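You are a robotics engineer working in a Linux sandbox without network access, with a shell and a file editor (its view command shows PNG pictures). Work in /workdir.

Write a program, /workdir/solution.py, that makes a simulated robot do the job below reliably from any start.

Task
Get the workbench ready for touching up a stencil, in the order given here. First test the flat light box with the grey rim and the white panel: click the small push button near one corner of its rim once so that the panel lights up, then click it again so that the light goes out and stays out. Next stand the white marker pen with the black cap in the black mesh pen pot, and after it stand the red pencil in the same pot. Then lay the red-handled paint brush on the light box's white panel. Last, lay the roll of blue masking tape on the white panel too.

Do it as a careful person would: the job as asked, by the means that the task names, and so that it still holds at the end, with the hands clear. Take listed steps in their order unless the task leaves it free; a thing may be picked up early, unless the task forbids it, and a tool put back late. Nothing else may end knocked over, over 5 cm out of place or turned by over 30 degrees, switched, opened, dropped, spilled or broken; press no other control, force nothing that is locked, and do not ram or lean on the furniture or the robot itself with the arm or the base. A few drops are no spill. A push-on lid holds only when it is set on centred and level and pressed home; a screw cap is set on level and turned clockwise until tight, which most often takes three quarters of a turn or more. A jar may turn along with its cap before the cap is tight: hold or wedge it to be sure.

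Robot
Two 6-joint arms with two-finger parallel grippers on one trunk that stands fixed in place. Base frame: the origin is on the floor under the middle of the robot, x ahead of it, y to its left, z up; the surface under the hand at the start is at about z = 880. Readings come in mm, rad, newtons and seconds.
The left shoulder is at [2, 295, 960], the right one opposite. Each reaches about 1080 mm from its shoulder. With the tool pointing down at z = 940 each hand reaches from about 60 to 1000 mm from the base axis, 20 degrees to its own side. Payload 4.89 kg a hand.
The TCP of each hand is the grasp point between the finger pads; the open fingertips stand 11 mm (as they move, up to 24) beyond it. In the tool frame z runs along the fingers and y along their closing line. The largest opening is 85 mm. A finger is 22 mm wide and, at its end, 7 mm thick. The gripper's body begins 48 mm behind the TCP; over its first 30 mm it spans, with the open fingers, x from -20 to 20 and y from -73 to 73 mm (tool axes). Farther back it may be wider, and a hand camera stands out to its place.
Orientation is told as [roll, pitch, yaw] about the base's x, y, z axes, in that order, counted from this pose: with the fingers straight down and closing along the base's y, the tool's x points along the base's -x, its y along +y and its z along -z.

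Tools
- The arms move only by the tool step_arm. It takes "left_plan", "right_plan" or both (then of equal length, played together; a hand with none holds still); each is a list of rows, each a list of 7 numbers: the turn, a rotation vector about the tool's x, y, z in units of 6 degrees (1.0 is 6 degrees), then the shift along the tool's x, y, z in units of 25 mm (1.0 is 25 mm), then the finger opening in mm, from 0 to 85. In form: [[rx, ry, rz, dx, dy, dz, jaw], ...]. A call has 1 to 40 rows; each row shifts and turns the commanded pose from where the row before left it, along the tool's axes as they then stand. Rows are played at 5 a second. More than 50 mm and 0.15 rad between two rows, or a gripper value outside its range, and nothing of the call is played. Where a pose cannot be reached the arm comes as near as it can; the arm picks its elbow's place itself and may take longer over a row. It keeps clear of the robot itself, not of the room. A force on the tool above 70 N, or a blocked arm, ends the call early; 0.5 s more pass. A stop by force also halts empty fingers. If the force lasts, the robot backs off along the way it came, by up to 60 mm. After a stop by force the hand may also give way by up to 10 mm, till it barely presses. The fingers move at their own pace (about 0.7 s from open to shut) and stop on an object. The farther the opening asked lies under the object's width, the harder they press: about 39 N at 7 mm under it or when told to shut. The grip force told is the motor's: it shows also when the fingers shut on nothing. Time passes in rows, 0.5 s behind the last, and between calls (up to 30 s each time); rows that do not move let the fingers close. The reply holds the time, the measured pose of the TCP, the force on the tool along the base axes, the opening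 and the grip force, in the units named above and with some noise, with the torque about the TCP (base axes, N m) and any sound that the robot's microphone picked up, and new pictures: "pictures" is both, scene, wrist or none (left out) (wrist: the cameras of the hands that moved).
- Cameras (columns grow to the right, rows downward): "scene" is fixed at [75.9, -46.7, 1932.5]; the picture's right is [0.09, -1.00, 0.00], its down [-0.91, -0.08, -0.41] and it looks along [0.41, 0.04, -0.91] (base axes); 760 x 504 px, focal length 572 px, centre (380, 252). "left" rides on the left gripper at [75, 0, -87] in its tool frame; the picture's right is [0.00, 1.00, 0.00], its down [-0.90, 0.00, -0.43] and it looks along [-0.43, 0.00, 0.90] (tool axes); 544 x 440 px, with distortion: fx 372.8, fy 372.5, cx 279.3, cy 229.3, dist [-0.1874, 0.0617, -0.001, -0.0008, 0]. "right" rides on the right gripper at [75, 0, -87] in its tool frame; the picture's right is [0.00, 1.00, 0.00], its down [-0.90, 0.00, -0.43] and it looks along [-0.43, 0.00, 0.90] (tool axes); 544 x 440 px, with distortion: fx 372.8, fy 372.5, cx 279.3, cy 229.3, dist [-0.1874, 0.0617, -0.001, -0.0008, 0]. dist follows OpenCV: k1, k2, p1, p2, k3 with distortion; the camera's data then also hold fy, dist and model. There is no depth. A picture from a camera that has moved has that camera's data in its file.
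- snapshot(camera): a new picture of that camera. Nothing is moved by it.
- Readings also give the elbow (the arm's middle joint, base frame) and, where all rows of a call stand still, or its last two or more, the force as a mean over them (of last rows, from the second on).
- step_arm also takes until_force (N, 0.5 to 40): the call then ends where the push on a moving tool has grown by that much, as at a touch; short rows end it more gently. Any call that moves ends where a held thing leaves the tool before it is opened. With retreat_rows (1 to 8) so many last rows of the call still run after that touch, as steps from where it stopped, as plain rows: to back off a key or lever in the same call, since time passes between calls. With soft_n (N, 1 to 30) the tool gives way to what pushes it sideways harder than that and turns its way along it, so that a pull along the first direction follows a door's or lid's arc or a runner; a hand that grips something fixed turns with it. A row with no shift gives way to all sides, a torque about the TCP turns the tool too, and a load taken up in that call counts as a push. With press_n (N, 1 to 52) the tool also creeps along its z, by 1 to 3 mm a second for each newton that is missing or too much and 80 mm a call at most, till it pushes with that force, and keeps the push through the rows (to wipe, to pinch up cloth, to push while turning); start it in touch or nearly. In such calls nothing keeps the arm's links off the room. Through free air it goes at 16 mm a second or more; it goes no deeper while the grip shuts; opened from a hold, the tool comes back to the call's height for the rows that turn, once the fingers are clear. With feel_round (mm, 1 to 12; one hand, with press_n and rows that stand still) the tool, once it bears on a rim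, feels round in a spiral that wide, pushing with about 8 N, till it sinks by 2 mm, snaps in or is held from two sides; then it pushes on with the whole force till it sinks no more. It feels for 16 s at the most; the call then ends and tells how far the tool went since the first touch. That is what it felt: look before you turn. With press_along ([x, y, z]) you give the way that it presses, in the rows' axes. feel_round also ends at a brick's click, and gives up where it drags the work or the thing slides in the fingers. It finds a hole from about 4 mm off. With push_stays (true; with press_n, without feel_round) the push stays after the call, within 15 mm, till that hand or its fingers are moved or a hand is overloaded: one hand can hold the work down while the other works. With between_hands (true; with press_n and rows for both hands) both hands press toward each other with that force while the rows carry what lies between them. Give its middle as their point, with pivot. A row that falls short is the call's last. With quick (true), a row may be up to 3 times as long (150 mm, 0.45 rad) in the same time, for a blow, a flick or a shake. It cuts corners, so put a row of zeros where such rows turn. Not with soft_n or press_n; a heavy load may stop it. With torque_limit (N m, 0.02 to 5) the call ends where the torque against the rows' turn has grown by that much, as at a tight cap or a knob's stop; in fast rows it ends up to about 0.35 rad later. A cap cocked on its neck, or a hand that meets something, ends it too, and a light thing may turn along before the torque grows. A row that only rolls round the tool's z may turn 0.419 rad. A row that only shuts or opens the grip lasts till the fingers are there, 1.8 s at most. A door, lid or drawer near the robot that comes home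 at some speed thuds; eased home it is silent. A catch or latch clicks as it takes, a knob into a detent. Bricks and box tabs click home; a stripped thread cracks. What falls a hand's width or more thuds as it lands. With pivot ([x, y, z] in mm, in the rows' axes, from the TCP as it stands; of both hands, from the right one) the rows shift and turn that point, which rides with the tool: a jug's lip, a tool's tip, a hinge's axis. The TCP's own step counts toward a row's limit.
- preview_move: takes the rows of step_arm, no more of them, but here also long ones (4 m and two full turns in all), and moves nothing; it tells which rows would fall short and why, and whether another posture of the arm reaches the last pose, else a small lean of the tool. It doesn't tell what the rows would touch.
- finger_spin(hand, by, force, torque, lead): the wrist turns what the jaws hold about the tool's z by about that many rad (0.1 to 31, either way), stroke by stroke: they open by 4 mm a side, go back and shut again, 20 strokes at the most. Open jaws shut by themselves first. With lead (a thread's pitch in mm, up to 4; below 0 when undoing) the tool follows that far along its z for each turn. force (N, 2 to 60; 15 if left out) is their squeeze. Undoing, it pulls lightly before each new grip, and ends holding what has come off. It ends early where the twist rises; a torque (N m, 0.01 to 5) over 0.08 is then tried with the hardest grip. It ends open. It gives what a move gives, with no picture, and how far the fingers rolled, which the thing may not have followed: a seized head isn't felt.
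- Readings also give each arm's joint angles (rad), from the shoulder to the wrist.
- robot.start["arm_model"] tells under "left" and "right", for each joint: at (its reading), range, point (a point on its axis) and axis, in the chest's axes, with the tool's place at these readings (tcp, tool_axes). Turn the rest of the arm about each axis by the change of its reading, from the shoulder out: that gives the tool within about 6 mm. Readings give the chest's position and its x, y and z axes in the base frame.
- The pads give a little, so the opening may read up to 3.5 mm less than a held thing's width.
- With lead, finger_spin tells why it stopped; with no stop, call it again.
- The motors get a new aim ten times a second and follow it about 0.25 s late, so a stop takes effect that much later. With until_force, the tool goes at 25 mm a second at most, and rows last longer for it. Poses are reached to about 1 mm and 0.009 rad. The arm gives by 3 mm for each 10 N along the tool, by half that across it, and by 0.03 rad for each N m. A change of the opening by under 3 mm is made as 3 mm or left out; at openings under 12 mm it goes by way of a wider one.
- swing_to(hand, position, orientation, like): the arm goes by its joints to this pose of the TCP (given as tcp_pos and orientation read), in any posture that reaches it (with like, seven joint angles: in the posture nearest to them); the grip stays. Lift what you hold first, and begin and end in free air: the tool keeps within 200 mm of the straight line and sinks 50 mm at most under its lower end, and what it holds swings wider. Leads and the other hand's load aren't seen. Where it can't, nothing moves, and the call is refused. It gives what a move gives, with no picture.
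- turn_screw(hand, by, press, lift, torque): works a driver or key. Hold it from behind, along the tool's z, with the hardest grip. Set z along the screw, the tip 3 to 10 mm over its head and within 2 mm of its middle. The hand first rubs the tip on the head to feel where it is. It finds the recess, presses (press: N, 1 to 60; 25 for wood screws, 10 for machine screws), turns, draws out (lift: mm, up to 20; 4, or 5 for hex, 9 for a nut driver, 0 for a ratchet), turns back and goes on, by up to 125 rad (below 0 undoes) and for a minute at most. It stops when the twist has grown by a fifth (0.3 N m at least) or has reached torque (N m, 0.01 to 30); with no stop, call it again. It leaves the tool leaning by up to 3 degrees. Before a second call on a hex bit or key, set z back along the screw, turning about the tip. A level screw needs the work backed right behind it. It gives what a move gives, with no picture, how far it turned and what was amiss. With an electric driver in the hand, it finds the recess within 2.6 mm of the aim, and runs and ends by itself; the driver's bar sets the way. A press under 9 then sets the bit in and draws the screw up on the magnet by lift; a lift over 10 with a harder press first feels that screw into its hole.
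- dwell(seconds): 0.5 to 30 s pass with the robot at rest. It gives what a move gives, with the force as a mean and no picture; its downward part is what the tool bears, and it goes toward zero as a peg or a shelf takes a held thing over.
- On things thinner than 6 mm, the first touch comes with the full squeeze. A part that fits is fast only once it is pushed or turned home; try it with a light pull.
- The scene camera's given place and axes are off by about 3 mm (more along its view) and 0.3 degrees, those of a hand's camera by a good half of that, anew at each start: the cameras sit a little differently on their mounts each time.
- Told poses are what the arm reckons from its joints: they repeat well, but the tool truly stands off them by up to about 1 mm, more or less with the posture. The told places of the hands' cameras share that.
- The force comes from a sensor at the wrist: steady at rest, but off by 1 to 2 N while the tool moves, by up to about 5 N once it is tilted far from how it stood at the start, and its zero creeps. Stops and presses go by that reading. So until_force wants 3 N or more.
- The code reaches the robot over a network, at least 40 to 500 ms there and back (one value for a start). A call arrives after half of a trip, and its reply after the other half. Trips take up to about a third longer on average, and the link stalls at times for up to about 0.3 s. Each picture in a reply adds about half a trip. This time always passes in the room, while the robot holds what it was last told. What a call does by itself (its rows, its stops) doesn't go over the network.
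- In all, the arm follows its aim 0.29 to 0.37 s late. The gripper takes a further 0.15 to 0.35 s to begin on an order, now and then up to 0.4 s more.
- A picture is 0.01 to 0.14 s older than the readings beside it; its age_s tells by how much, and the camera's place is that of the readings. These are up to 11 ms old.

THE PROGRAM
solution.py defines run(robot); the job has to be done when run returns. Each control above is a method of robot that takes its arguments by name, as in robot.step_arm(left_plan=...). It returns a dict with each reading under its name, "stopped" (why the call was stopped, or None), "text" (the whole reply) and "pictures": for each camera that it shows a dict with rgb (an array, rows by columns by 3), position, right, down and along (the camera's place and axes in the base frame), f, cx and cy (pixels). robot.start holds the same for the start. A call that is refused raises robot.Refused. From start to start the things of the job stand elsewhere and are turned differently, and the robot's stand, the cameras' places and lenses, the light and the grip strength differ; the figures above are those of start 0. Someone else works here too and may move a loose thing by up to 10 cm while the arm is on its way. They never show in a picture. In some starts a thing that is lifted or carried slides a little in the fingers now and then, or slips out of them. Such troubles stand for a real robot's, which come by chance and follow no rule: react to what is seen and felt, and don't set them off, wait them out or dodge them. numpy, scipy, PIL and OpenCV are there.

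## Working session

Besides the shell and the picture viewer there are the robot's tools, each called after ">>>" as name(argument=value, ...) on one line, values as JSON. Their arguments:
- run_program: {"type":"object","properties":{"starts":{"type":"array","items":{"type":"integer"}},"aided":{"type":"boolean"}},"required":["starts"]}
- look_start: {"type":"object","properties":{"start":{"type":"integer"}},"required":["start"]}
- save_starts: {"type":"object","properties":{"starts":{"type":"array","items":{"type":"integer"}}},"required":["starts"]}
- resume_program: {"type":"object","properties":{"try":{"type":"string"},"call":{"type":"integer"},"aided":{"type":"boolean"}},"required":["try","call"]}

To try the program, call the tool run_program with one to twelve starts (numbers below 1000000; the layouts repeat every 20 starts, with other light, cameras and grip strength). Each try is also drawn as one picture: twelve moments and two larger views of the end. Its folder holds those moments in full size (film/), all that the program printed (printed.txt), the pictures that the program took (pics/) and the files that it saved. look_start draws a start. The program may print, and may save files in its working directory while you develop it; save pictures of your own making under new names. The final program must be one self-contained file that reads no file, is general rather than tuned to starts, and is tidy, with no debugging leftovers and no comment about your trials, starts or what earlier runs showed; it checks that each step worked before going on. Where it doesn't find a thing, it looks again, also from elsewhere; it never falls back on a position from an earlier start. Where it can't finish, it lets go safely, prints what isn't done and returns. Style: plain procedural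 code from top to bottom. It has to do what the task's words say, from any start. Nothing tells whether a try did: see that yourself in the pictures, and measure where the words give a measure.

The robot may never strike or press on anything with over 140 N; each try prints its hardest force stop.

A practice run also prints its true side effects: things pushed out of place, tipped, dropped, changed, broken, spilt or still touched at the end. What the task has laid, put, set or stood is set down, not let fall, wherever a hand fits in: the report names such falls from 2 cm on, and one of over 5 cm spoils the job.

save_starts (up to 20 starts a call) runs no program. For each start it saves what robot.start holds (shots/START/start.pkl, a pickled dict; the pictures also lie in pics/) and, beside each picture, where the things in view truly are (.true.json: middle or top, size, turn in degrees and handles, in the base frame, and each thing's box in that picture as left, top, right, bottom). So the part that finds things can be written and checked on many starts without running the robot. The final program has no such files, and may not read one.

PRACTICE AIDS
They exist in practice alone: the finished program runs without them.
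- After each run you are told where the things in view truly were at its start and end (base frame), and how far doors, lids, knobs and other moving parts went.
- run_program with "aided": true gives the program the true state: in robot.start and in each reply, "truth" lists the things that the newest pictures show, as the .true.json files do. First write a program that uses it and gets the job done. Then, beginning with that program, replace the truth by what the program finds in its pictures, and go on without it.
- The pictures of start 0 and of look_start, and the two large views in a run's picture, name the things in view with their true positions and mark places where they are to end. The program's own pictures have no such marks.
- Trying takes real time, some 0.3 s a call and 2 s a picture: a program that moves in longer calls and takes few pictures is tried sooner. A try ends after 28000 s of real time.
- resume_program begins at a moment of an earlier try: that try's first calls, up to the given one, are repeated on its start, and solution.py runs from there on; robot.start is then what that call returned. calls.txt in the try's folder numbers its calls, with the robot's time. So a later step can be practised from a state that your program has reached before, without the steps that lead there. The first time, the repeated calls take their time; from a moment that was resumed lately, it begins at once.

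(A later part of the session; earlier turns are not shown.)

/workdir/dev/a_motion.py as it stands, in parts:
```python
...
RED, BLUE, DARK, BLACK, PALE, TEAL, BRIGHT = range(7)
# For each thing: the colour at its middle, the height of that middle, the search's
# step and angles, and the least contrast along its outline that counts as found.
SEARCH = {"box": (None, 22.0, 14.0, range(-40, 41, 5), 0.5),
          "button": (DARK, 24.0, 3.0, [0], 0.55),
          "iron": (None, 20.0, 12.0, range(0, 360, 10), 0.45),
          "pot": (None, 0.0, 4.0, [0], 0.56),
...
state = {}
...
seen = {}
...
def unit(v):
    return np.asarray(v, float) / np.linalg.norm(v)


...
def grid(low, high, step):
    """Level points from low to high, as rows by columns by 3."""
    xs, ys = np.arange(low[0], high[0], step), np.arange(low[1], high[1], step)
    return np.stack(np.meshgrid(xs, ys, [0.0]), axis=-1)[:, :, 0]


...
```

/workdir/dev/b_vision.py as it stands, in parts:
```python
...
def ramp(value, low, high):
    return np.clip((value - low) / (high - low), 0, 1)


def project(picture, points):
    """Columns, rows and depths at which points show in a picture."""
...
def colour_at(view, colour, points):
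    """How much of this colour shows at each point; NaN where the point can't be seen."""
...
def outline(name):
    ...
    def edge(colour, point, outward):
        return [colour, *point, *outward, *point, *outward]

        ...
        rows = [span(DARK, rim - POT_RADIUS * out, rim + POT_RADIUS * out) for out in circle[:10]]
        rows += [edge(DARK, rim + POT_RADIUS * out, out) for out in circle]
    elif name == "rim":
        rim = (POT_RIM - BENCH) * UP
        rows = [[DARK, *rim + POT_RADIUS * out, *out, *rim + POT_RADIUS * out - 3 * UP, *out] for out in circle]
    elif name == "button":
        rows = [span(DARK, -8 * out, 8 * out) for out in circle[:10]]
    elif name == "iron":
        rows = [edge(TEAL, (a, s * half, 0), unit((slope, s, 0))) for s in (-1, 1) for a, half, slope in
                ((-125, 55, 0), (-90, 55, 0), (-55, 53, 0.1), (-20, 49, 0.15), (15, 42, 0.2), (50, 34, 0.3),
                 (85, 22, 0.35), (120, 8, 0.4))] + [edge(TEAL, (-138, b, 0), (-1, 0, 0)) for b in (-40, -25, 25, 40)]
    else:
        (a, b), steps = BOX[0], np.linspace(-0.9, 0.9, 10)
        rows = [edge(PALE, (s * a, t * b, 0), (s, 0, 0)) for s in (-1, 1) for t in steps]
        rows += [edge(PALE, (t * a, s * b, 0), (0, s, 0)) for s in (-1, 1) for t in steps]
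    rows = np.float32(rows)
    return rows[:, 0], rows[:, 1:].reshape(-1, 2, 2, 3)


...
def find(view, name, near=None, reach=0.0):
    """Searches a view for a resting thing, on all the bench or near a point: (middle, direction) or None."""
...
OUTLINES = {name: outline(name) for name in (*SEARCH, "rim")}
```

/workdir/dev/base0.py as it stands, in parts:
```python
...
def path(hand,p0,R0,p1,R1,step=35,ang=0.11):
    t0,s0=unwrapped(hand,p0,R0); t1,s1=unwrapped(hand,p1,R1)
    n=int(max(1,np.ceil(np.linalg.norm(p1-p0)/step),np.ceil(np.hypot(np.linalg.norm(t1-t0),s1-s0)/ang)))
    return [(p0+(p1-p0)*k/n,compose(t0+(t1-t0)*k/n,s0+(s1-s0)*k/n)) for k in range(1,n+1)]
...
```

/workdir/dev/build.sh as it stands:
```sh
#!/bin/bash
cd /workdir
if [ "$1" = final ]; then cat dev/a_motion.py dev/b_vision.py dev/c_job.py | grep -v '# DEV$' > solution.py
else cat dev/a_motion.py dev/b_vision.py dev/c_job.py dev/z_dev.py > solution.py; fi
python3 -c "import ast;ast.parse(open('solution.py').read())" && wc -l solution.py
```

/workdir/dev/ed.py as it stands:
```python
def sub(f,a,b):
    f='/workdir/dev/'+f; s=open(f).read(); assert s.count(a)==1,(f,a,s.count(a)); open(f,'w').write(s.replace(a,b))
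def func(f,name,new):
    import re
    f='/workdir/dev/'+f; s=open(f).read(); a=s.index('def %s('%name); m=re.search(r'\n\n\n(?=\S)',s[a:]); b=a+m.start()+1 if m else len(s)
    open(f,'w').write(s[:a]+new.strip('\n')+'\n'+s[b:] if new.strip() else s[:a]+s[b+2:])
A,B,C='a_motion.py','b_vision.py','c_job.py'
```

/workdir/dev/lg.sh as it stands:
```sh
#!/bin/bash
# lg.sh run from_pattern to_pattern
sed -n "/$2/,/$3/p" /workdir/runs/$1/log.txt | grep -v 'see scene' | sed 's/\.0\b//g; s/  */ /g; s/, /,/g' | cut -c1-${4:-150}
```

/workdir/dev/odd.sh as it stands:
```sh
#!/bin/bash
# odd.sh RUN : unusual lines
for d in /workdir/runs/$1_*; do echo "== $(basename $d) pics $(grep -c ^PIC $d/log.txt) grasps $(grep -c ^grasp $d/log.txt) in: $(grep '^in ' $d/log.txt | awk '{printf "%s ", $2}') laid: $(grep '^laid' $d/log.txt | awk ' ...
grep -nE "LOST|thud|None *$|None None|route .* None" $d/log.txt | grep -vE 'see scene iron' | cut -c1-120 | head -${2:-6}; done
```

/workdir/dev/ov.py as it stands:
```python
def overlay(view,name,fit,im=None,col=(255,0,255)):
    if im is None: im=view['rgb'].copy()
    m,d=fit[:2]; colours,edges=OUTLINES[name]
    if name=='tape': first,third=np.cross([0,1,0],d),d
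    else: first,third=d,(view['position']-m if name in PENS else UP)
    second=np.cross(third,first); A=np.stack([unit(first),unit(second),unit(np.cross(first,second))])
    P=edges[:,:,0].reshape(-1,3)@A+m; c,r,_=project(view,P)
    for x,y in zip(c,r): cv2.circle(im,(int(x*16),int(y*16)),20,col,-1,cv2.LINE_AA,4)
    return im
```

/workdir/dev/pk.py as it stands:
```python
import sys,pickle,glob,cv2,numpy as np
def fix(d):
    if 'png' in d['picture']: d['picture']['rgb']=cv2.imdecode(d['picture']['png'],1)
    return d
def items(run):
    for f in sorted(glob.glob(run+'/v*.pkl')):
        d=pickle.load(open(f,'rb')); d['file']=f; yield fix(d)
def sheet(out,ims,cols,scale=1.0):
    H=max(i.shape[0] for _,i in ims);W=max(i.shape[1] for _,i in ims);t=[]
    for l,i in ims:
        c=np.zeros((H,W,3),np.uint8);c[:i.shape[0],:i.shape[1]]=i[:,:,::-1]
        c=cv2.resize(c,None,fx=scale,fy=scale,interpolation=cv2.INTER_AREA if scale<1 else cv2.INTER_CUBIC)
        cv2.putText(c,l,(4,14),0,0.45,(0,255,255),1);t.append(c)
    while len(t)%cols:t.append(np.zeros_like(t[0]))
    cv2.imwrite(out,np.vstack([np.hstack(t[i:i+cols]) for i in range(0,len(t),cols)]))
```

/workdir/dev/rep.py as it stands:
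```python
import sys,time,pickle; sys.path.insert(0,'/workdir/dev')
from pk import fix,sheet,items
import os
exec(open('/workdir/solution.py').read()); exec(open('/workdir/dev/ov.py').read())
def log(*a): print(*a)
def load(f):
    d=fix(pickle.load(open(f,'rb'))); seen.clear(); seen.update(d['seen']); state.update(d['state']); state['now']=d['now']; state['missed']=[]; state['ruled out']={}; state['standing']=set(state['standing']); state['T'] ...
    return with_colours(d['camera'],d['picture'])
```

```bash
cd /workdir && dev/odd.sh 022 3; grep -h "^drag" runs/022_*/log.txt | awk '{a[$2]=a[$2]" "$4} END{for(k in a)print k,a[k]}'; python3 - <<'E'
import sys,glob,pickle,numpy as np
rows=[]
for d in sorted(glob.glob('runs/01[2-4]_*')+glob.glob('runs/022_*')):
    seq=[];tape=None
    for f in sorted(glob.glob(d+'/v*.pkl')):
        T=pickle.load(open(f,'rb'))['truth']
        if 'iron' in T: seq.append((f[-7:-4],np.array(T['iron']['centre']),T['iron'].get('turn',T['iron'].get('yaw'))))
        if tape is None and 'masking tape' in T: tape=T['masking tape']
    mv=[(b[0],(b[1]-a[1]).round().tolist()) for a,b in zip(seq,seq[1:]) if np.linalg.norm(b[1]-a[1])>2.5]
    rows.append((tape.get('tilt'),round(float(np.linalg.norm(seq[-1][1]-seq[0][1]))),d[5:],mv))
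for r in sorted(rows): print(*r)
E
dev/lg.sh 022_start114 'STEP tape' 'STEP final' 140 | tail -32
```

```text
== 022_start100 pics 36 grasps 9 in: -4.1 -6.3  laid: 1.0 0.7  glow: 1.66 2.34 1.67 
11:    see scene pencil  None None 
43:    see scene pencil  None None 
93:    see scene pencil  None None 
== 022_start102 pics 34 grasps 9 in: -6.0 -2.3  laid: 0.0 1.0  glow: 1.65 2.17 1.47 
== 022_start110 pics 36 grasps 8 in: -3.0 -0.9  laid: -1.0 3.7  glow: 1.69 2.24 1.69 
11:    see scene pencil  (0.54, 1.0) None 
43:    see scene pencil  (0.55, 1.0) None 
92:    see scene pencil  (0.55, 1.0) None 
== 022_start111 pics 34 grasps 9 in: -0.1 -2.7  laid: -0.5 4.4  glow: 1.65 2.61 1.66 
== 022_start112 pics 37 grasps 9 in: -5.0 -3.2  laid: -0.5 -0.3  glow: 1.72 2.59 1.72 
88:    see any marker standing (-0.05, 1.0) None 
103:    see any marker standing (0.26, 1.0) None 
155:    see any marker standing (0.26, 1.0) None 
== 022_start113 pics 38 grasps 12 in: 0.2 -3.8  laid: -0.2 -3.9  glow: 1.77 2.65 1.77 
111:    see right pencil low (0.15, 1.0) None 
== 022_start114 pics 34 grasps 9 in: -1.6 -2.8  laid: -0.2 -1.8  glow: 1.67 2.48 1.68 
== 022_start115 pics 35 grasps 9 in: 4.3 -6.4  laid: -0.2 -1.7  glow: 1.74 2.79 1.74 
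tape  1.3 1.5 1.5 0.9 1.8 1.3 1.6 1.3
pencil  1.2 0.4 1.0 0.3 0.5 0.4 0.8 0.8
marker  0.8 0.8 0.9 0.9 0.2 0.7 0.3 1.0
brush  1.4 1.1 1.3 1.0 1.3 1.2 1.7 0.6
11 0 022_start102 []
11 1 012_start12 []
11 1 012_start17 []
11 1 013_start20 []
11 1 013_start31 []
11 1 014_start54 []
12 1 014_start53 []
12 29 022_start114 [('002', [14.0, -28.0, 0.0]), ('005', [-7.0, 2.0, 0.0])]
13 0 012_start15 []
14 0 013_start25 []
14 0 013_start30 []
14 0 013_start38 []
14 0 014_start40 []
14 0 014_start59 []
14 0 022_start100 []
14 1 012_start14 []
14 1 012_start16 []
14 1 012_start19 []
14 1 012_start2 []
14 1 012_start4 []
14 1 013_start23 []
14 1 013_start26 []
14 1 013_start27 []
14 1 013_start28 []
14 1 013_start33 []
14 1 014_start44 []
14 1 014_start47 []
14 1 014_start55 []
14 1 014_start56 []
14 1 014_start57 []
14 1 014_start58 []
14 1 022_start111 []
14 1 022_start115 []
14 2 022_start110 []
14 3 013_start29 [('030', [3.0, 1.0, 0.0])]
14 3 022_start112 [('031', [2.0, 2.0, 0.0])]
14 4 014_start42 [('034', [3.0, 2.0, 0.0])]
14 4 022_start113 [('034', [3.0, 2.0, 0.0])]
14 5 013_start21 [('030', [-5.0, 0.0, 0.0])]
14 8 014_start52 [('031', [-8.0, -2.0, 0.0])]
PIC 28 left
 see left tape (1,0.95) ([254,152,901],[0.05,-0.18,0.98]) ERR [ 0. -0. -2.] tilt 11/11
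grasp tape left [242.5 104.1 910.1] [-0.05 0.18 -0.98] [-0.96 0.26 0.09] 38
 t220 l [ 246.9 86.8 1008.9] err [-0.3 0.5 0.5] F [0.8,0.8,0.6] jaw 38.5 0 
 t221 l [ 247. 86.8 1008.8] err [ 0.1 0. -0.1] F [1,1,0.7] jaw 38.5 0 
 t226 l [243.1 103.5 917.5] err [ 0.3 0.8 -0.5] F [0.3,1.1,0.5] jaw 38.5 0.1 
PIC 29 left
 see left tape low (1,0.55) ([255,152,902],[0.06,-0.19,0.98]) ERR [ 1. -0. -1.] tilt 11/11
 t227 l [242.2 103.5 909.3] err [-0.3 -0.6 -0.8] F [-0.1,1.5,1.4] jaw 38.5 0.1 
 t230 l [242.3 103.4 909.8] err [ 0.1 -0.1 0.5] F [0.8,0.6,2.6] jaw 16.3 29.6 
 t238 l [ 241.9 104.7 1027.5] err [-0.4 1.3 -2.3] F [2.9,0.7,-4.3] jaw 16.3 30 
 t241 l [ 241.2 104.9 1057.4] err [-1.1 1.5 -2.4] F [0.4,1.1,-0.7] jaw 16.3 29.9 
 t243 l [ 241.1 104.9 1057.8] err [-0.1 0. 0.4] F [0.1,1.4,-0.6] jaw 16.3 29.4 
drag tape 150 1.6
PIC 30 left
SPY lifted tape (array([ 1. ,-1.4,-0.6]),10)
 route left 27 8.4 [56,35] 1054
 t250 l [ 596. -101.7 965.9] err [ 0.5 -0.1 -0.1] F [1,1.3,-0.2] jaw 16.3 29.8 
PIC 31 left
SPY over box tape (array([-0.1,-1.9,-1.3]),0)
 t255 l [ 595.9 -101.7 929.2] err [ 0.4 -0.1 8.2] F [1.1,0.9,0.4] jaw 16.3 29.9 stopped in row 22 (left hand): the force on the tool changed
 t257 l [ 595.9 -101.7 929.2] err [0. 0. 0.] F [0.3,0.8,0.3] jaw 16.3 29.7 
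laid at -1.8
PIC 32 scene
 see any marker standing (0.81,1) ([349,58,948],[0.46,-0.01,0.89]) ERR [ 3. -3. -1.] tilt 21/27
 see any pencil standing (0.9,1) ([348,44,959],[-0.54,0.03,-0.84]) ERR [ 3. -4. 3.] tilt 70/33
 t262 l [ 595.9 -101.6 929.2] err [0. 0.1 0. ] F [1.6,1,0.5] jaw 38.9 0.1 
 t264 l [ 596.2 -101.5 1029.5] err [-0.2 -0.4 0.3] F [0.8,1.3,-0.5] jaw 38.9 0 
PIC 33 left
 see left tape (0.99,0.95) ([619,-63,912],[0.01,0.02,1]) ERR [-0. -1. -2.] tilt 0/1
 see left brush (0.87,0.78) ([527,-208,910],[0.02,1,0]) ERR [1. 1. 0.] tilt 0/90
STEP final
```

```bash
cd /workdir && sed -n '1,48p' runs/022_start114/log.txt | grep -vE "see scene (box|marker|pencil|brush)" | sed 's/\.0\b//g; s/  */ /g; s/, /,/g' | cut -c1-150; python3 - <<'E'
import sys; sys.path.insert(0,'/workdir/dev')
from pk import *
I=list(items('runs/022_start114'))[:5]
for d in I: print(d['file'][-8:],d['camera'],round(d['now']['time']),[(k,d['truth'][k]['centre']) for k in ('iron','masking tape') if k in d['truth']])
import cv2
f=sorted(glob.glob('runs/022_start114/film/*'))[:3]
sheet('tmp_sheet.png',[('v1',I[0]['picture']['rgb']),('v5',I[4]['picture']['rgb'])]+[(x[-10:],cv2.imread(x)[...,::-1]) for x in f[1:3]],2,0.9)
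E
```

```text
STEP light
 route left 7 50.3 [66,96] 1230
 t3 l [ 419.7 344.9 1130.1] err [-0.3 -0.1 0.1] F [1.6,0.6,0.1] jaw 85.1 0 
 route right 5 18.9 [11,96] 1198
 t5 r [ 419.8 -345.2 1129.6] err [-0.2 -0.2 -0.4] F [0.5,-0.3,-0.1] jaw 85.1 0.1 
PIC 1 scene
 see scene iron (0.45,1) None 
 see scene pot (0.86,1) ([334,57,880],[1,0,0]) ERR [ 4. -3.] tilt 0/90
 see scene tape (0.98,1) ([231,147,898],[0,0,1]) ERR [ 4. -4. -6.] tilt 12/0
 route left 16 5 [75,21] 1113
 t15 l [725.4 3.2 998.6] err [1.1 1.7 0.7] F [1.3,1.6,-0.3] jaw 0 24.6 
 t16 l [725.1 1.4 997.4] err [ 0.8 -0.1 -0.5] F [0.6,0.9,0.3] jaw 0 23.9 
PIC 2 left
 see left button (1,1) ([720,5,904],[1,0,0]) ERR [-0. 0. 2.] tilt None/90
glow 1.67 False
 t19 l [719.3 5.3 936.7] err [-0.5 0.2 0.8] F [0.7,1.5,-0.4] jaw 0 24.4 
 t22 l [719.4 5.3 924.3] err [-0.4 0.2 2.5] F [-0.6,1.5,4.8] jaw 0 20.4 heard: click 
 t25 l [720. 4.9 995.7] err [ 0.2 -0.2 -2.2] F [-0.1,0.8,-0.4] jaw 0 24.1 
 route left 1 6.4 [20,21] 998
 t26 l [720.3 5.8 998.1] err [0.5 0.7 0.2] F [-0.1,1.1,-0.4] jaw 0 24.5 
PIC 3 left
 see left button (1,1) ([719,5,904],[1,0,0]) ERR [-1. 0. 2.] tilt None/90
glow 2.48 True
 t29 l [720.2 3.6 935.5] err [ 0.7 -1.6 -0.4] F [0.9,1.2,0.5] jaw 0 24.2 
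 t33 l [719. 4.6 924.1] err [-0.5 -0.6 2.3] F [0.3,1.2,5.5] jaw 0 20.1 heard: click 
 t35 l [718.9 6.2 994.5] err [-0.6 1. -3.4] F [0.1,0.8,-0.5] jaw 0 24.6 
 route left 1 5 [21,21] 998
 t36 l [720.4 5. 998.5] err [ 0.9 -0.2 0.6] F [1.2,0.9,-0.2] jaw 0 24 
PIC 4 left
 see left button (1,1) ([719,5,904],[1,0,0]) ERR [-1. -0. 2.] tilt None/90
glow 1.68 False
STEP marker
 route left 16 23.7 [19,75] 1130
 t40 l [ 419.9 345.1 1128. ] err [-0.1 0.1 -2. ] F [1.1,0.6,-0.1] jaw 0 24.2 
 t41 l [ 419.8 344.8 1130.1] err [-0.2 -0.2 0.1] F [1,0.4,-0.8] jaw 0 24.3 
PIC 5 scene
 see scene iron (0.58,1) ([524,160,900],[0.95,-0.31,0]) ERR [12. 1.] tilt 0/90
 see scene pot (0.86,1) ([334,57,880],[1,0,0]) ERR [ 4. -3.] tilt 0/90
 see scene tape (0.98,1) ([258,148,898],[0,0,1]) ERR [ 4. -4. -5.] tilt 11/0
grasp marker right [393.8 -48.9 907.3] [-0.42 0. -0.91] [-0.91 0. 0.42] 37
v001.pkl scene 5 [('iron', [505.0, 185.0, 964.0]), ('masking tape', [227.0, 151.0, 904.0])]
v002.pkl left 16 [('iron', [519.0, 157.0, 964.0]), ('masking tape', [257.0, 155.0, 904.0])]
v003.pkl left 26 [('iron', [519.0, 157.0, 964.0]), ('masking tape', [257.0, 155.0, 904.0])]
v004.pkl left 36 [('iron', [519.0, 157.0, 964.0]), ('masking tape', [257.0, 155.0, 904.0])]
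v005.pkl scene 41 [('iron', [512.0, 159.0, 964.0]), ('masking tape', [254.0, 152.0, 903.0])]
```

View /workdir/tmp_sheet.png

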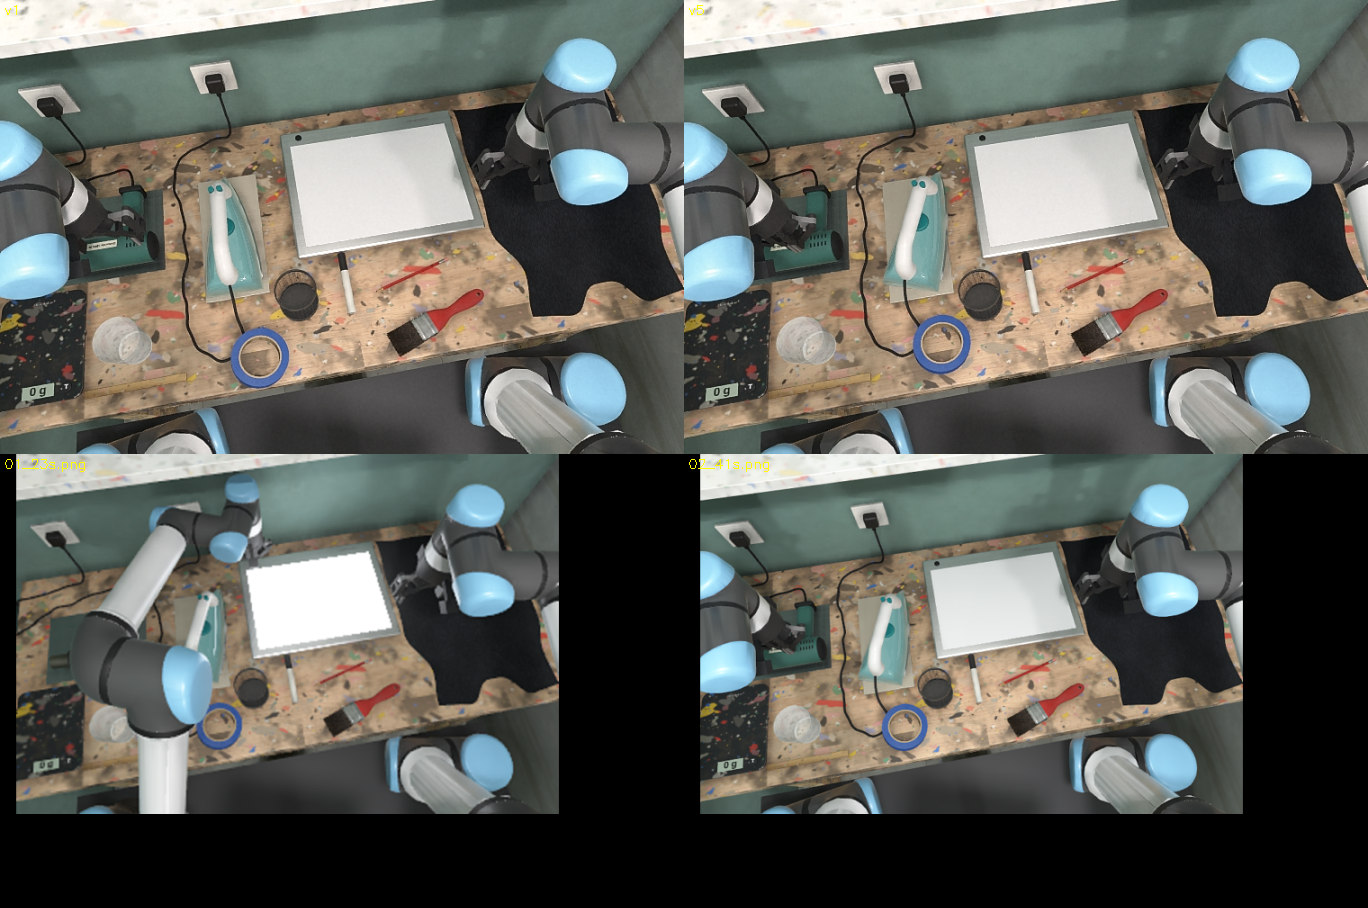

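```bash
cd /workdir && cat > /tmp/t.py <<'E'
exec(open('/workdir/dev/rep.py').read())
import glob
from multiprocessing import Pool
def one(d):
    f=d+'/v001.pkl'
    v=load(f); seen.pop('iron',None); t=state['T'].get('iron')
    if v['rgb'].shape[1]<700: return None
    box=seen.get('box')
    find(v,'iron'); b=max(state['fits'],key=lambda x:x[4])
    c=box[0]+[-75,345,0]
    # hide the iron: what is the best false fit?
    P=grid(c[:2]-[170,90],c[:2]+[170,90],2.0).reshape(-1,3); m=np.zeros(v['rgb'].shape[:2],np.uint8)
    for z in (880,930,980):
        col,row,_=project(v,P*[1,1,0]+[0,0,z]); ok=(col>0)&(col<759)&(row>0)&(row<503); m[row[ok].astype(int),col[ok].astype(int)]=1
    v['colours'][:,cv2.dilate(m,np.ones((3,3)))>0]=np.nan
    find(v,'iron'); g=max(state['fits'],key=lambda x:x[4])
    return d[14:],round(float(b[2]),2),round(float(b[3]),2),(b[0]-c).round()[:2].tolist(),round(float(np.degrees(np.arctan2(b[1][1],b[1][0])))),'false',round(float(g[2]),2),round(float(g[3]),2)
ds=sorted(glob.glob('/workdir/runs/01[2346]_*')+glob.glob('/workdir/runs/02[02]_*'))
with Pool(os.cpu_count()) as p: R=[r for r in p.map(one,ds) if r]
R.sort(key=lambda r:r[1])
for r in R[:14]: print(*r)
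print('worst err',sorted(R,key=lambda r:-np.hypot(*r[3]))[:4]); print('min share',sorted(R,key=lambda r:r[2])[:4])
print('false',sorted([(r[6],r[7]) for r in R if r[7]>0.35])[::-1][:8], len(R))
v=load('/workdir/runs/022_start114/v001.pkl'); seen.pop('iron',None); find(v,'iron'); b=max(state['fits'],key=lambda x:x[4])
a=overlay(v,'iron',b)[150:370,150:350]; m=np.uint8(np.nan_to_num(v['colours'][TEAL])*255)[150:370,150:350]
sheet('/workdir/tmp_sheet.png',[('',a),('',np.dstack([m]*3))],2,2.5)
E
OMP_NUM_THREADS=1 python3 /tmp/t.py
```

```text
013_start20 0.45 1.0 [12.0, 13.0] 1 false 0.55 0.15
022_start114 0.45 1.0 [-40.0, 2.0] -3 false 0.69 0.25
012_start2 0.46 1.0 [9.0, 9.0] 1 false 0.62 0.15
020_start101 0.46 1.0 [-41.0, 2.0] -4 false 0.6 0.45
013_start21 0.47 1.0 [14.0, 12.0] 0 false 0.37 0.75
013_start28 0.47 1.0 [-23.0, -3.0] -158 false 0.62 0.3
013_start30 0.47 1.0 [7.0, 11.0] 1 false 0.72 0.25
014_start52 0.47 1.0 [6.0, 11.0] 0 false 0.37 0.6
014_start59 0.47 1.0 [-18.0, 5.0] -158 false 0.88 0.1
012_start4 0.48 1.0 [7.0, 9.0] 0 false 0.5 0.2
014_start58 0.48 1.0 [6.0, 11.0] 0 false 0.88 0.15
016_start66 0.48 1.0 [9.0, 9.0] 0 false 0.83 0.1
020_start104 0.49 1.0 [7.0, 11.0] 0 false 0.49 0.2
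013_start23 0.5 0.85 [16.0, 12.0] 0 false 0.79 0.1
worst err [('020_start101', 0.46, 1.0, [-41.0, 2.0], -4, 'false', 0.6, 0.45), ('022_start114', 0.45, 1.0, [-40.0, 2.0], -3, 'false', 0.69, 0.25), ('013_start28', 0.47, 1.0, [-23.0, -3.0], -158, 'false', 0.62, 0.3), ('013_start23', 0.5, 0.85, [16.0, 12.0], 0, 'false', 0.79, 0.1)]
min share [('013_start23', 0.5, 0.85, [16.0, 12.0], 0, 'false', 0.79, 0.1), ('016_start63', 0.53, 0.85, [10.0, 11.0], 1, 'false', 0.52, 0.1), ('014_start55', 0.54, 0.85, [9.0, 12.0], 1, 'false', 0.56, 0.15), ('022_start115', 0.58, 0.85, [8.0, 10.0], 0, 'false', 0.82, 0.1)]
false [(0.6, 0.45), (0.55, 0.45), (0.46, 0.4), (0.38, 0.55), (0.37, 0.75), (0.37, 0.6), (0.35, 0.8), (0.35, 0.55)] 58
```

View /workdir/tmp_sheet.png

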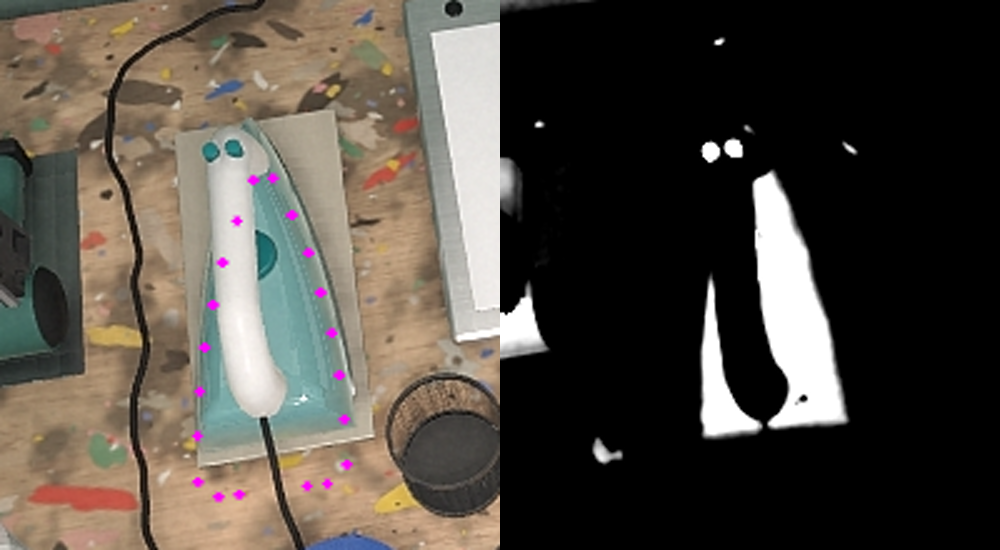

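```bash
cd /workdir && cat > /tmp/t.py <<'E'
exec(open('/workdir/dev/rep.py').read())
import glob
from multiprocessing import Pool
G=grid((-170,-100),(170,100),1.0)
H=(10,20,30,45,60)
def one(f):
    v=load(f); t=state['T'].get('iron')
    if not t: return None
    c=np.array(t['centre'])*[1,1,0]
    return v['rgb'].shape[1]>700,[colour_at(v,TEAL,G+c+[0,0,880+h]) for h in H]+[colour_at(v,PALE,G+c+[0,0,880+h])*ramp(colour_at(v,BRIGHT,G+c+[0,0,880+h]),0.7,0.8) for h in (120,135,150)]
fs=[d+'/v%03d.pkl'%n for d in sorted(glob.glob('/workdir/runs/01[234]_*')) for n in (1,2,7,8,9,10)]
with Pool(os.cpu_count()) as p: R=[r for r in p.map(one,fs) if r]
ims=[]
for sc in (True,False):
    A=np.array([r[1] for r in R if r[0]==sc]); print(A.shape)
    M=np.nan_to_num(np.nanmean(A,axis=0))
    for k,h in enumerate(H+(120,135,150)):
        im=np.dstack([np.uint8(M[k]*255)]*3)
        for x in range(20,340,50): im[::4,x]=(255,0,0)
        for y in range(0,200,50): im[y,::4]=(255,0,0)
        ims.append(('%s %d'%('scene' if sc else 'hand',h),im))
sheet('/workdir/tmp_sheet.png',ims,4,1.0)
E
OMP_NUM_THREADS=1 python3 /tmp/t.py 2>&1 | grep -v Warn
```

```text
  M=np.nan_to_num(np.nanmean(A,axis=0))
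(32, 8, 200, 340)
(158, 8, 200, 340)
```

View /workdir/tmp_sheet.png

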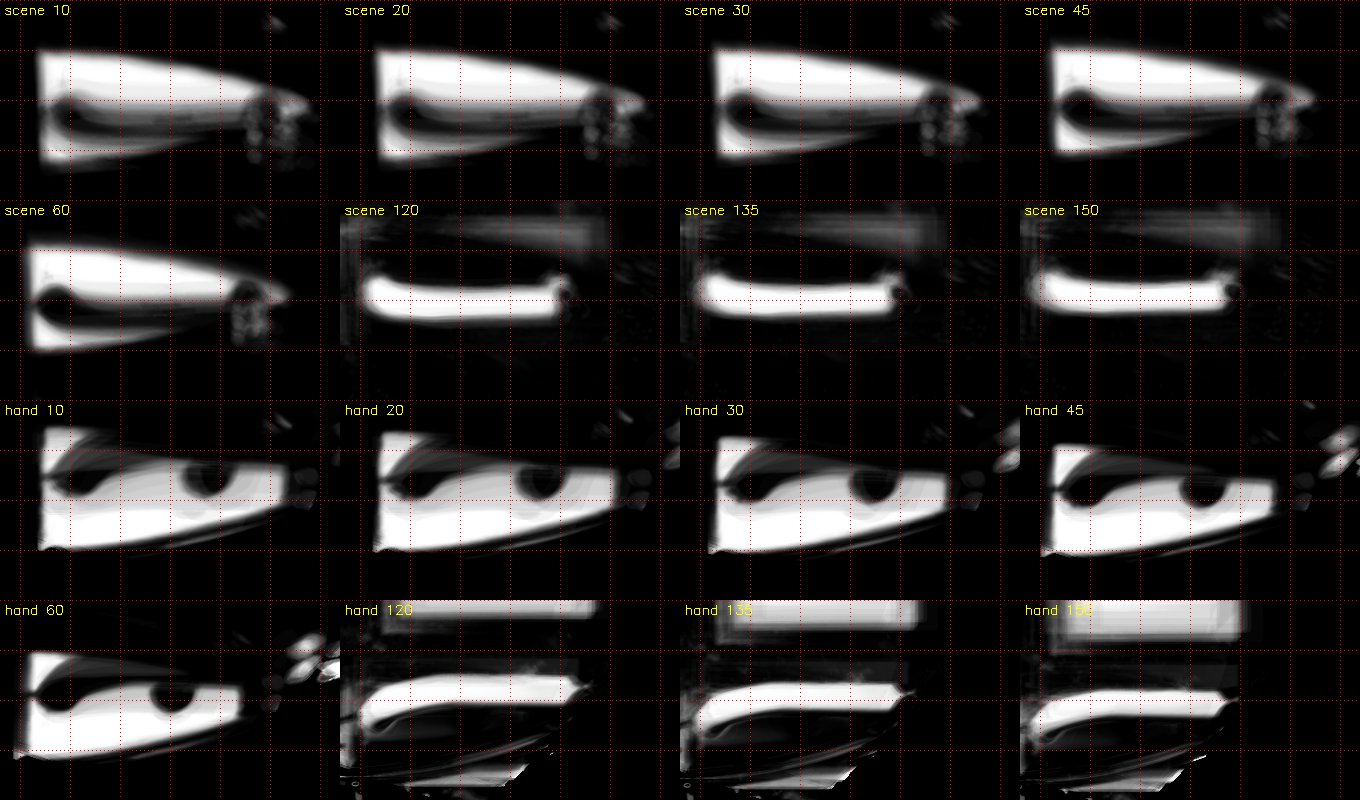

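```bash
cd /workdir && python3 - <<'E'
import sys; sys.path.insert(0,'/workdir/dev')
from ed import *
sub(B, '''        rows = [edge(TEAL, (a, s * half, 0), unit((slope, s, 0))) for s in (-1, 1) for a, half, slope in
                ((-125, 55, 0), (-90, 55, 0), (-55, 53, 0.1), (-20, 49, 0.15), (15, 42, 0.2), (50, 34, 0.3),
                 (85, 22, 0.35), (120, 8, 0.4))] + [edge(TEAL, (-138, b, 0), (-1, 0, 0)) for b in (-40, -25, 25, 40)]
''', '''        rows = [edge(TEAL, (a, s * half, 0), (0, s, 0)) for s in (-1, 1)
                for a, half in ((-120, 52), (-95, 51), (-65, 47), (-35, 43), (-5, 38), (25, 32), (55, 25))]
        rows += [edge(TEAL, (-134, b, 0), (-1, 0, 0)) for b in (-42, -35, -28, 28, 35, 42)]
        rows += [edge(PALE, (a, s * 15, 100), (0, s, 0)) for s in (-1, 1) for a in (-100, -70, -40, -10)]
''')
sub(A, '"iron": (None, 20.0, 12.0, range(0, 360, 10), 0.45)', '"iron": (None, 38.0, 12.0, range(0, 360, 10), 0.42)')
E
dev/build.sh; cat > /tmp/t.py <<'E'
exec(open('/workdir/dev/rep.py').read())
import glob
from multiprocessing import Pool
def one(d):
    f=d+'/v001.pkl'
    v=load(f); seen.pop('iron',None); t=state['T'].get('iron')
    if v['rgb'].shape[1]<700: return None
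    box=seen.get('box')
    find(v,'iron'); b=max(state['fits'],key=lambda x:x[4])
    c=box[0]+[-75,345,0]
    P=grid(c[:2]-[170,90],c[:2]+[170,90],2.0).reshape(-1,3); m=np.zeros(v['rgb'].shape[:2],np.uint8)
    for z in (880,930,980,1030):
        col,row,_=project(v,P*[1,1,0]+[0,0,z]); ok=(col>0)&(col<759)&(row>0)&(row<503); m[row[ok].astype(int),col[ok].astype(int)]=1
    v['colours'][:,cv2.dilate(m,np.ones((3,3)))>0]=np.nan
    find(v,'iron'); g=max(state['fits'],key=lambda x:x[4])
    return d[14:],round(float(b[2]),2),round(float(b[3]),2),(b[0]-c).round()[:2].tolist(),round(float(np.degrees(np.arctan2(b[1][1],b[1][0])))),'false',round(float(g[2]),2),round(float(g[3]),2)
def two(f):
    v=load(f); t=state['T'].get('iron')
    if not t or v['rgb'].shape[1]>700: return None
    seen.pop('iron',None); c=np.array(t['centre'],float)
    fit=find(v,'iron',c+[40,-60,0],260); b=max(state['fits'],key=lambda x:x[4])
    return f[14:],round(float(b[2]),2),round(float(b[3]),2),fit and round(np.linalg.norm((fit[0]-c)[:2]))
ds=sorted(glob.glob('/workdir/runs/01[2346]_*')+glob.glob('/workdir/runs/02[02]_*'))
with Pool(os.cpu_count()) as p: R=[r for r in p.map(one,ds) if r]; Q=[r for r in p.map(two,[d+'/v%03d.pkl'%n for d in ds[:32] for n in (9,10)]) if r]
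R.sort(key=lambda r:r[1])
for r in R[:6]: print(*r)
print('median',R[len(R)//2])
print('worst err',sorted(R,key=lambda r:-np.hypot(*r[3]))[:4]); print('worst angle',max(abs(r[4]) for r in R))
print('false',sorted([(r[6],r[7]) for r in R if r[7]>0.35])[::-1][:8], len(R))
print('hand',[q[1:] for q in Q])
E
OMP_NUM_THREADS=1 python3 /tmp/t.py
```

```text
1388 solution.py
016_start65 0.45 1.0 [-1.0, -3.0] -3 false 0.27 0.39
014_start40 0.51 1.0 [-6.0, -4.0] -5 false 0.35 0.75
014_start44 0.52 1.0 [-1.0, -3.0] -1 false 0.26 0.89
022_start110 0.52 1.0 [2.0, -2.0] -3 false 0.65 0.21
020_start100 0.53 0.93 [44.0, 0.0] 3 false 0.2 1.0
022_start100 0.53 0.93 [44.0, 0.0] 3 false 0.2 1.0
median ('022_start114', 0.71, 1.0, [-3.0, 1.0], -1, 'false', 0.35, 0.64)
worst err [('020_start100', 0.53, 0.93, [44.0, 0.0], 3, 'false', 0.2, 1.0), ('022_start100', 0.53, 0.93, [44.0, 0.0], 3, 'false', 0.2, 1.0), ('013_start28', 0.76, 1.0, [-6.0, -7.0], -1, 'false', 0.73, 0.21), ('014_start40', 0.51, 1.0, [-6.0, -4.0], -5, 'false', 0.35, 0.75)]
worst angle 5
false [(0.4, 0.61), (0.39, 0.36), (0.37, 0.36), (0.36, 0.39), (0.35, 0.75), (0.35, 0.64), (0.34, 0.86), (0.32, 0.86)] 58
hand [(0.6, 0.86, 4), (0.57, 0.89, 4), (0.57, 0.89, 2), (0.61, 0.89, 1), (0.83, 0.57, 1), (0.83, 0.57, 2), (0.64, 0.96, 2), (0.64, 0.96, 2), (0.0, 0.0, None), (0.0, 0.0, None), (0.61, 0.79, 4), (0.59, 0.79, 3), (0.59, 0.79, 3), (0.6, 0.79, 3), (0.58, 0.93, 2), (0.6, 0.93, 3), (0.59, 0.75, 1), (0.58, 0.75, 2), (0.55, 1.0, 7), (0.53, 1.0, 5), (0.58, 0.82, 11), (0.59, 0.82, 12), (0.85, 0.61, 3), (0.82, 0.61, 3), (0.0, 0.0, None), (0.59, 0.89, 4), (0.58, 0.89, 7), (0.59, 0.89, 7), (0.6, 0.89, 6), (0.58, 0.93, 5), (0.76, 0.64, 3), (0.77, 0.64, 3), (0.56, 0.43, 16), (0.56, 0.43, 16), (0.0, 0.0, None), (0.61, 0.93, 2), (0.57, 0.89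, 4), (0.56, 0.89, 4), (0.87, 0.29, None), (0.84, 0.29, None), (0.59, 0.75, 1), (0.59, 0.75, 1), (0.6, 0.79, 3), (0.59, 0.79, 3), (0.61, 0.96, 3), (0.61, 0.96, 3), (0.59, 0.75, 7), (0.57, 0.75, 6), (0.59, 0.64, 10), (0.62, 0.64, 10), (0.62, 0.96, 1), (0.64, 0.96, 1), (0.61, 0.96, 2), (0.63, 0.96, 2), (0.84, 0.61, 0), (0.82, 0.61, 0), (0.6, 0.96, 3), (0.59, 0.96, 3), (0.0, 0.0, None), (0.52, 0.71, 3), (0.81, 0.29, None), (0.77, 0.29, None), (0.54, 0.79, 2), (0.6, 0.79, 3)]
```

```bash
cd /workdir && cat > /tmp/t.py <<'E'
exec(open('/workdir/dev/rep.py').read())
ims=[]
for r in ('016_start65','014_start40','022_start100','022_start110'):
    v=load('/workdir/runs/%s/v001.pkl'%r); seen.pop('iron',None); find(v,'iron'); b=max(state['fits'],key=lambda x:x[4])
    c,w,_=project(v,b[0][None]); cut=lambda im: cv2.getRectSubPix(im,(190,220),(float(c[0]),float(w[0])))
    t=np.uint8(np.nan_to_num(v['colours'][[PALE,TEAL,TEAL]]).transpose(1,2,0)*255)
    ims+=[(r[4:],cut(overlay(v,'iron',b))),('',cut(np.ascontiguousarray(t)))]
    px=project(v,b[0][None]+[-60,-30,0]); print(r,state['tint']['scene'].round(2),(v['rgb'][int(px[1][0]),int(px[0][0])]*state['tint']['scene']).round())
sheet('/workdir/tmp_sheet.png',ims,4,1.7)
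E
python3 /tmp/t.py
```

```text
016_start65 [1.02 0.99 0.99] [108. 141. 137.]
014_start40 [0.99 0.98 1.03] [121. 155. 155.]
022_start100 [1.01 0.99 1.  ] [120. 159. 156.]
022_start110 [1.1  0.96 0.94] [127. 164. 162.]
```

View /workdir/tmp_sheet.png

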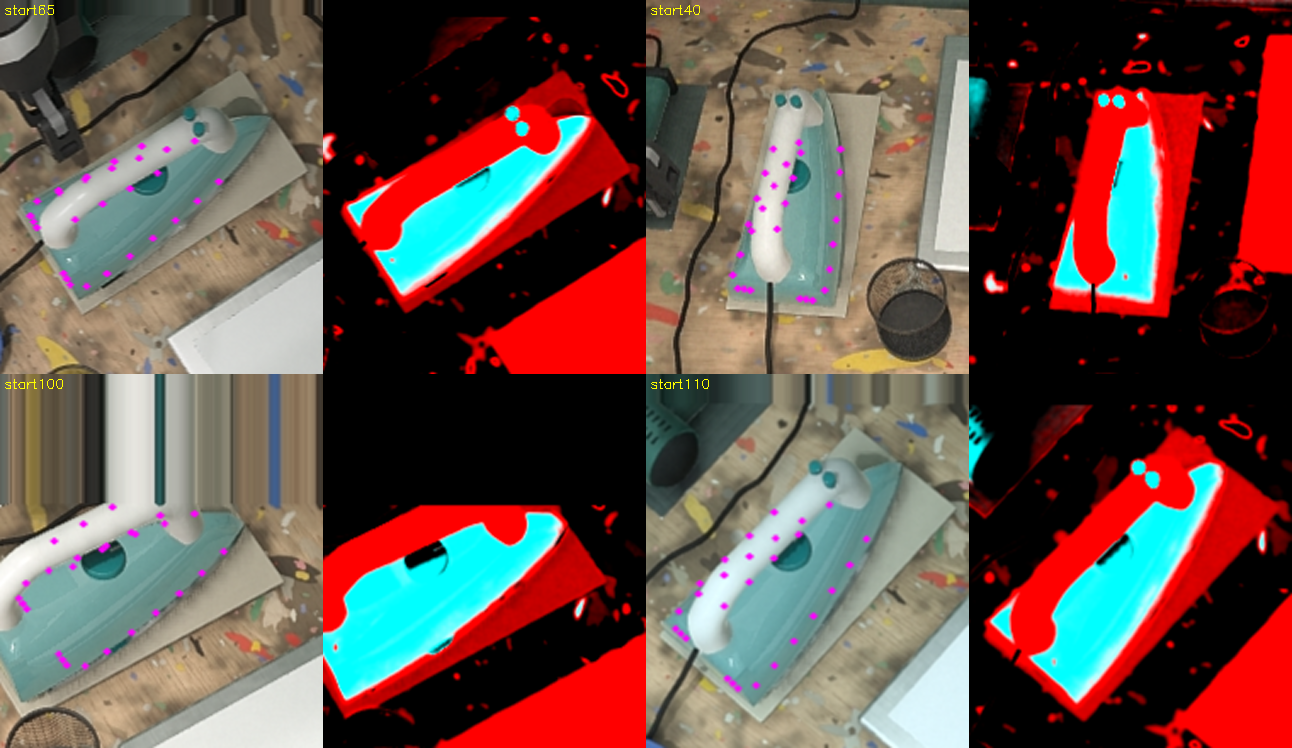

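```bash
cd /workdir && cat > /tmp/t.py <<'E'
exec(open('/workdir/dev/rep.py').read())
import glob
from multiprocessing import Pool
def edge(colour, point, outward): return [colour, *point, *outward, *point, *outward]
def model(sides,rear,handle,hz=100,rx=-134):
    rows=[edge(TEAL,(a,s*h,z),(0,s,0)) for s in (-1,1) for a,h,z in sides]
    rows+=[edge(TEAL,(rx,b,0),(-1,0,0)) for b in rear]
    rows+=[edge(PALE,(a,s*15,hz),(0,s,0)) for s in (-1,1) for a in handle]
    rows=np.float32(rows); return rows[:,0],rows[:,1:].reshape(-1,2,2,3)
S0=[(a,h,0) for a,h in ((-120, 52), (-95, 51), (-65, 47), (-35, 43), (-5, 38), (25, 32), (55, 25))]
S1=[(a,h,0) for a,h in ((-120, 52), (-90, 50), (-50, 45), (-10, 39), (30, 31), (70, 21),(110,10))]
S2=[(a,h+2,-12) for a,h,_ in S1]
S3=[(a,h+4,-20) for a,h,_ in S1]
R6=(-42,-35,-28,28,35,42); R8=(-44,-38,-32,-26,26,32,38,44)
V={'now':model(S0,R6,(-100,-70,-40,-10)),'nose':model(S1,R6,(-100,-70,-40,-10)),'low':model(S2,R6,(-100,-70,-40,-10)),'lower':model(S3,R6,(-100,-70,-40,-10)),
   'low8':model(S2,R8,(-100,-70,-40,-10)),'lower8':model(S3,R8,(-100,-70,-40,-10)),'lower8nh':model(S3,R8,()),'lower8h3':model(S3,R8,(-90,-50,-10))}
def one(d):
    v=load(d+'/v001.pkl'); seen.pop('iron',None)
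    if v['rgb'].shape[1]<700: return None
    c=seen['box'][0]+[-75,345,0]; out=[]
    for k in V:
        OUTLINES['iron']=V[k]; find(v,'iron'); b=max(state['fits'],key=lambda x:x[4])
        out.append((b[2],np.linalg.norm((b[0]-c)[:2]),abs(np.degrees(np.arctan2(b[1][1],b[1][0])))))
    return out
ds=sorted(glob.glob('/workdir/runs/01[2346]_*')+glob.glob('/workdir/runs/02[02]_*'))
with Pool(os.cpu_count()) as p: R=np.array([r for r in p.map(one,ds) if r])
for i,k in enumerate(V): print(k,'contrast',np.percentile(R[:,i,0],[0,5,50]).round(2),'err',np.percentile(R[:,i,1],[50,95,100]).round(),'angle',R[:,i,2].max().round())
E
OMP_NUM_THREADS=1 python3 /tmp/t.py
```

```text
now contrast [0.45 0.52 0.71] err [ 3.  8. 44.] angle 5.0
nose contrast [0.47 0.5  0.68] err [ 3.  7. 42.] angle 5.0
low contrast [0.48 0.5  0.63] err [ 4.  6. 10.] angle 5.0
lower contrast [0.47 0.5  0.6 ] err [ 5.  9. 13.] angle 5.0
low8 contrast [0.5  0.51 0.65] err [4. 6. 9.] angle 5.0
lower8 contrast [0.5  0.52 0.62] err [ 5.  8. 11.] angle 5.0
lower8nh contrast [0.57 0.6  0.72] err [ 6.  8. 11.] angle 4.0
lower8h3 contrast [0.54 0.55 0.63] err [ 5.  8. 11.] angle 4.0
```

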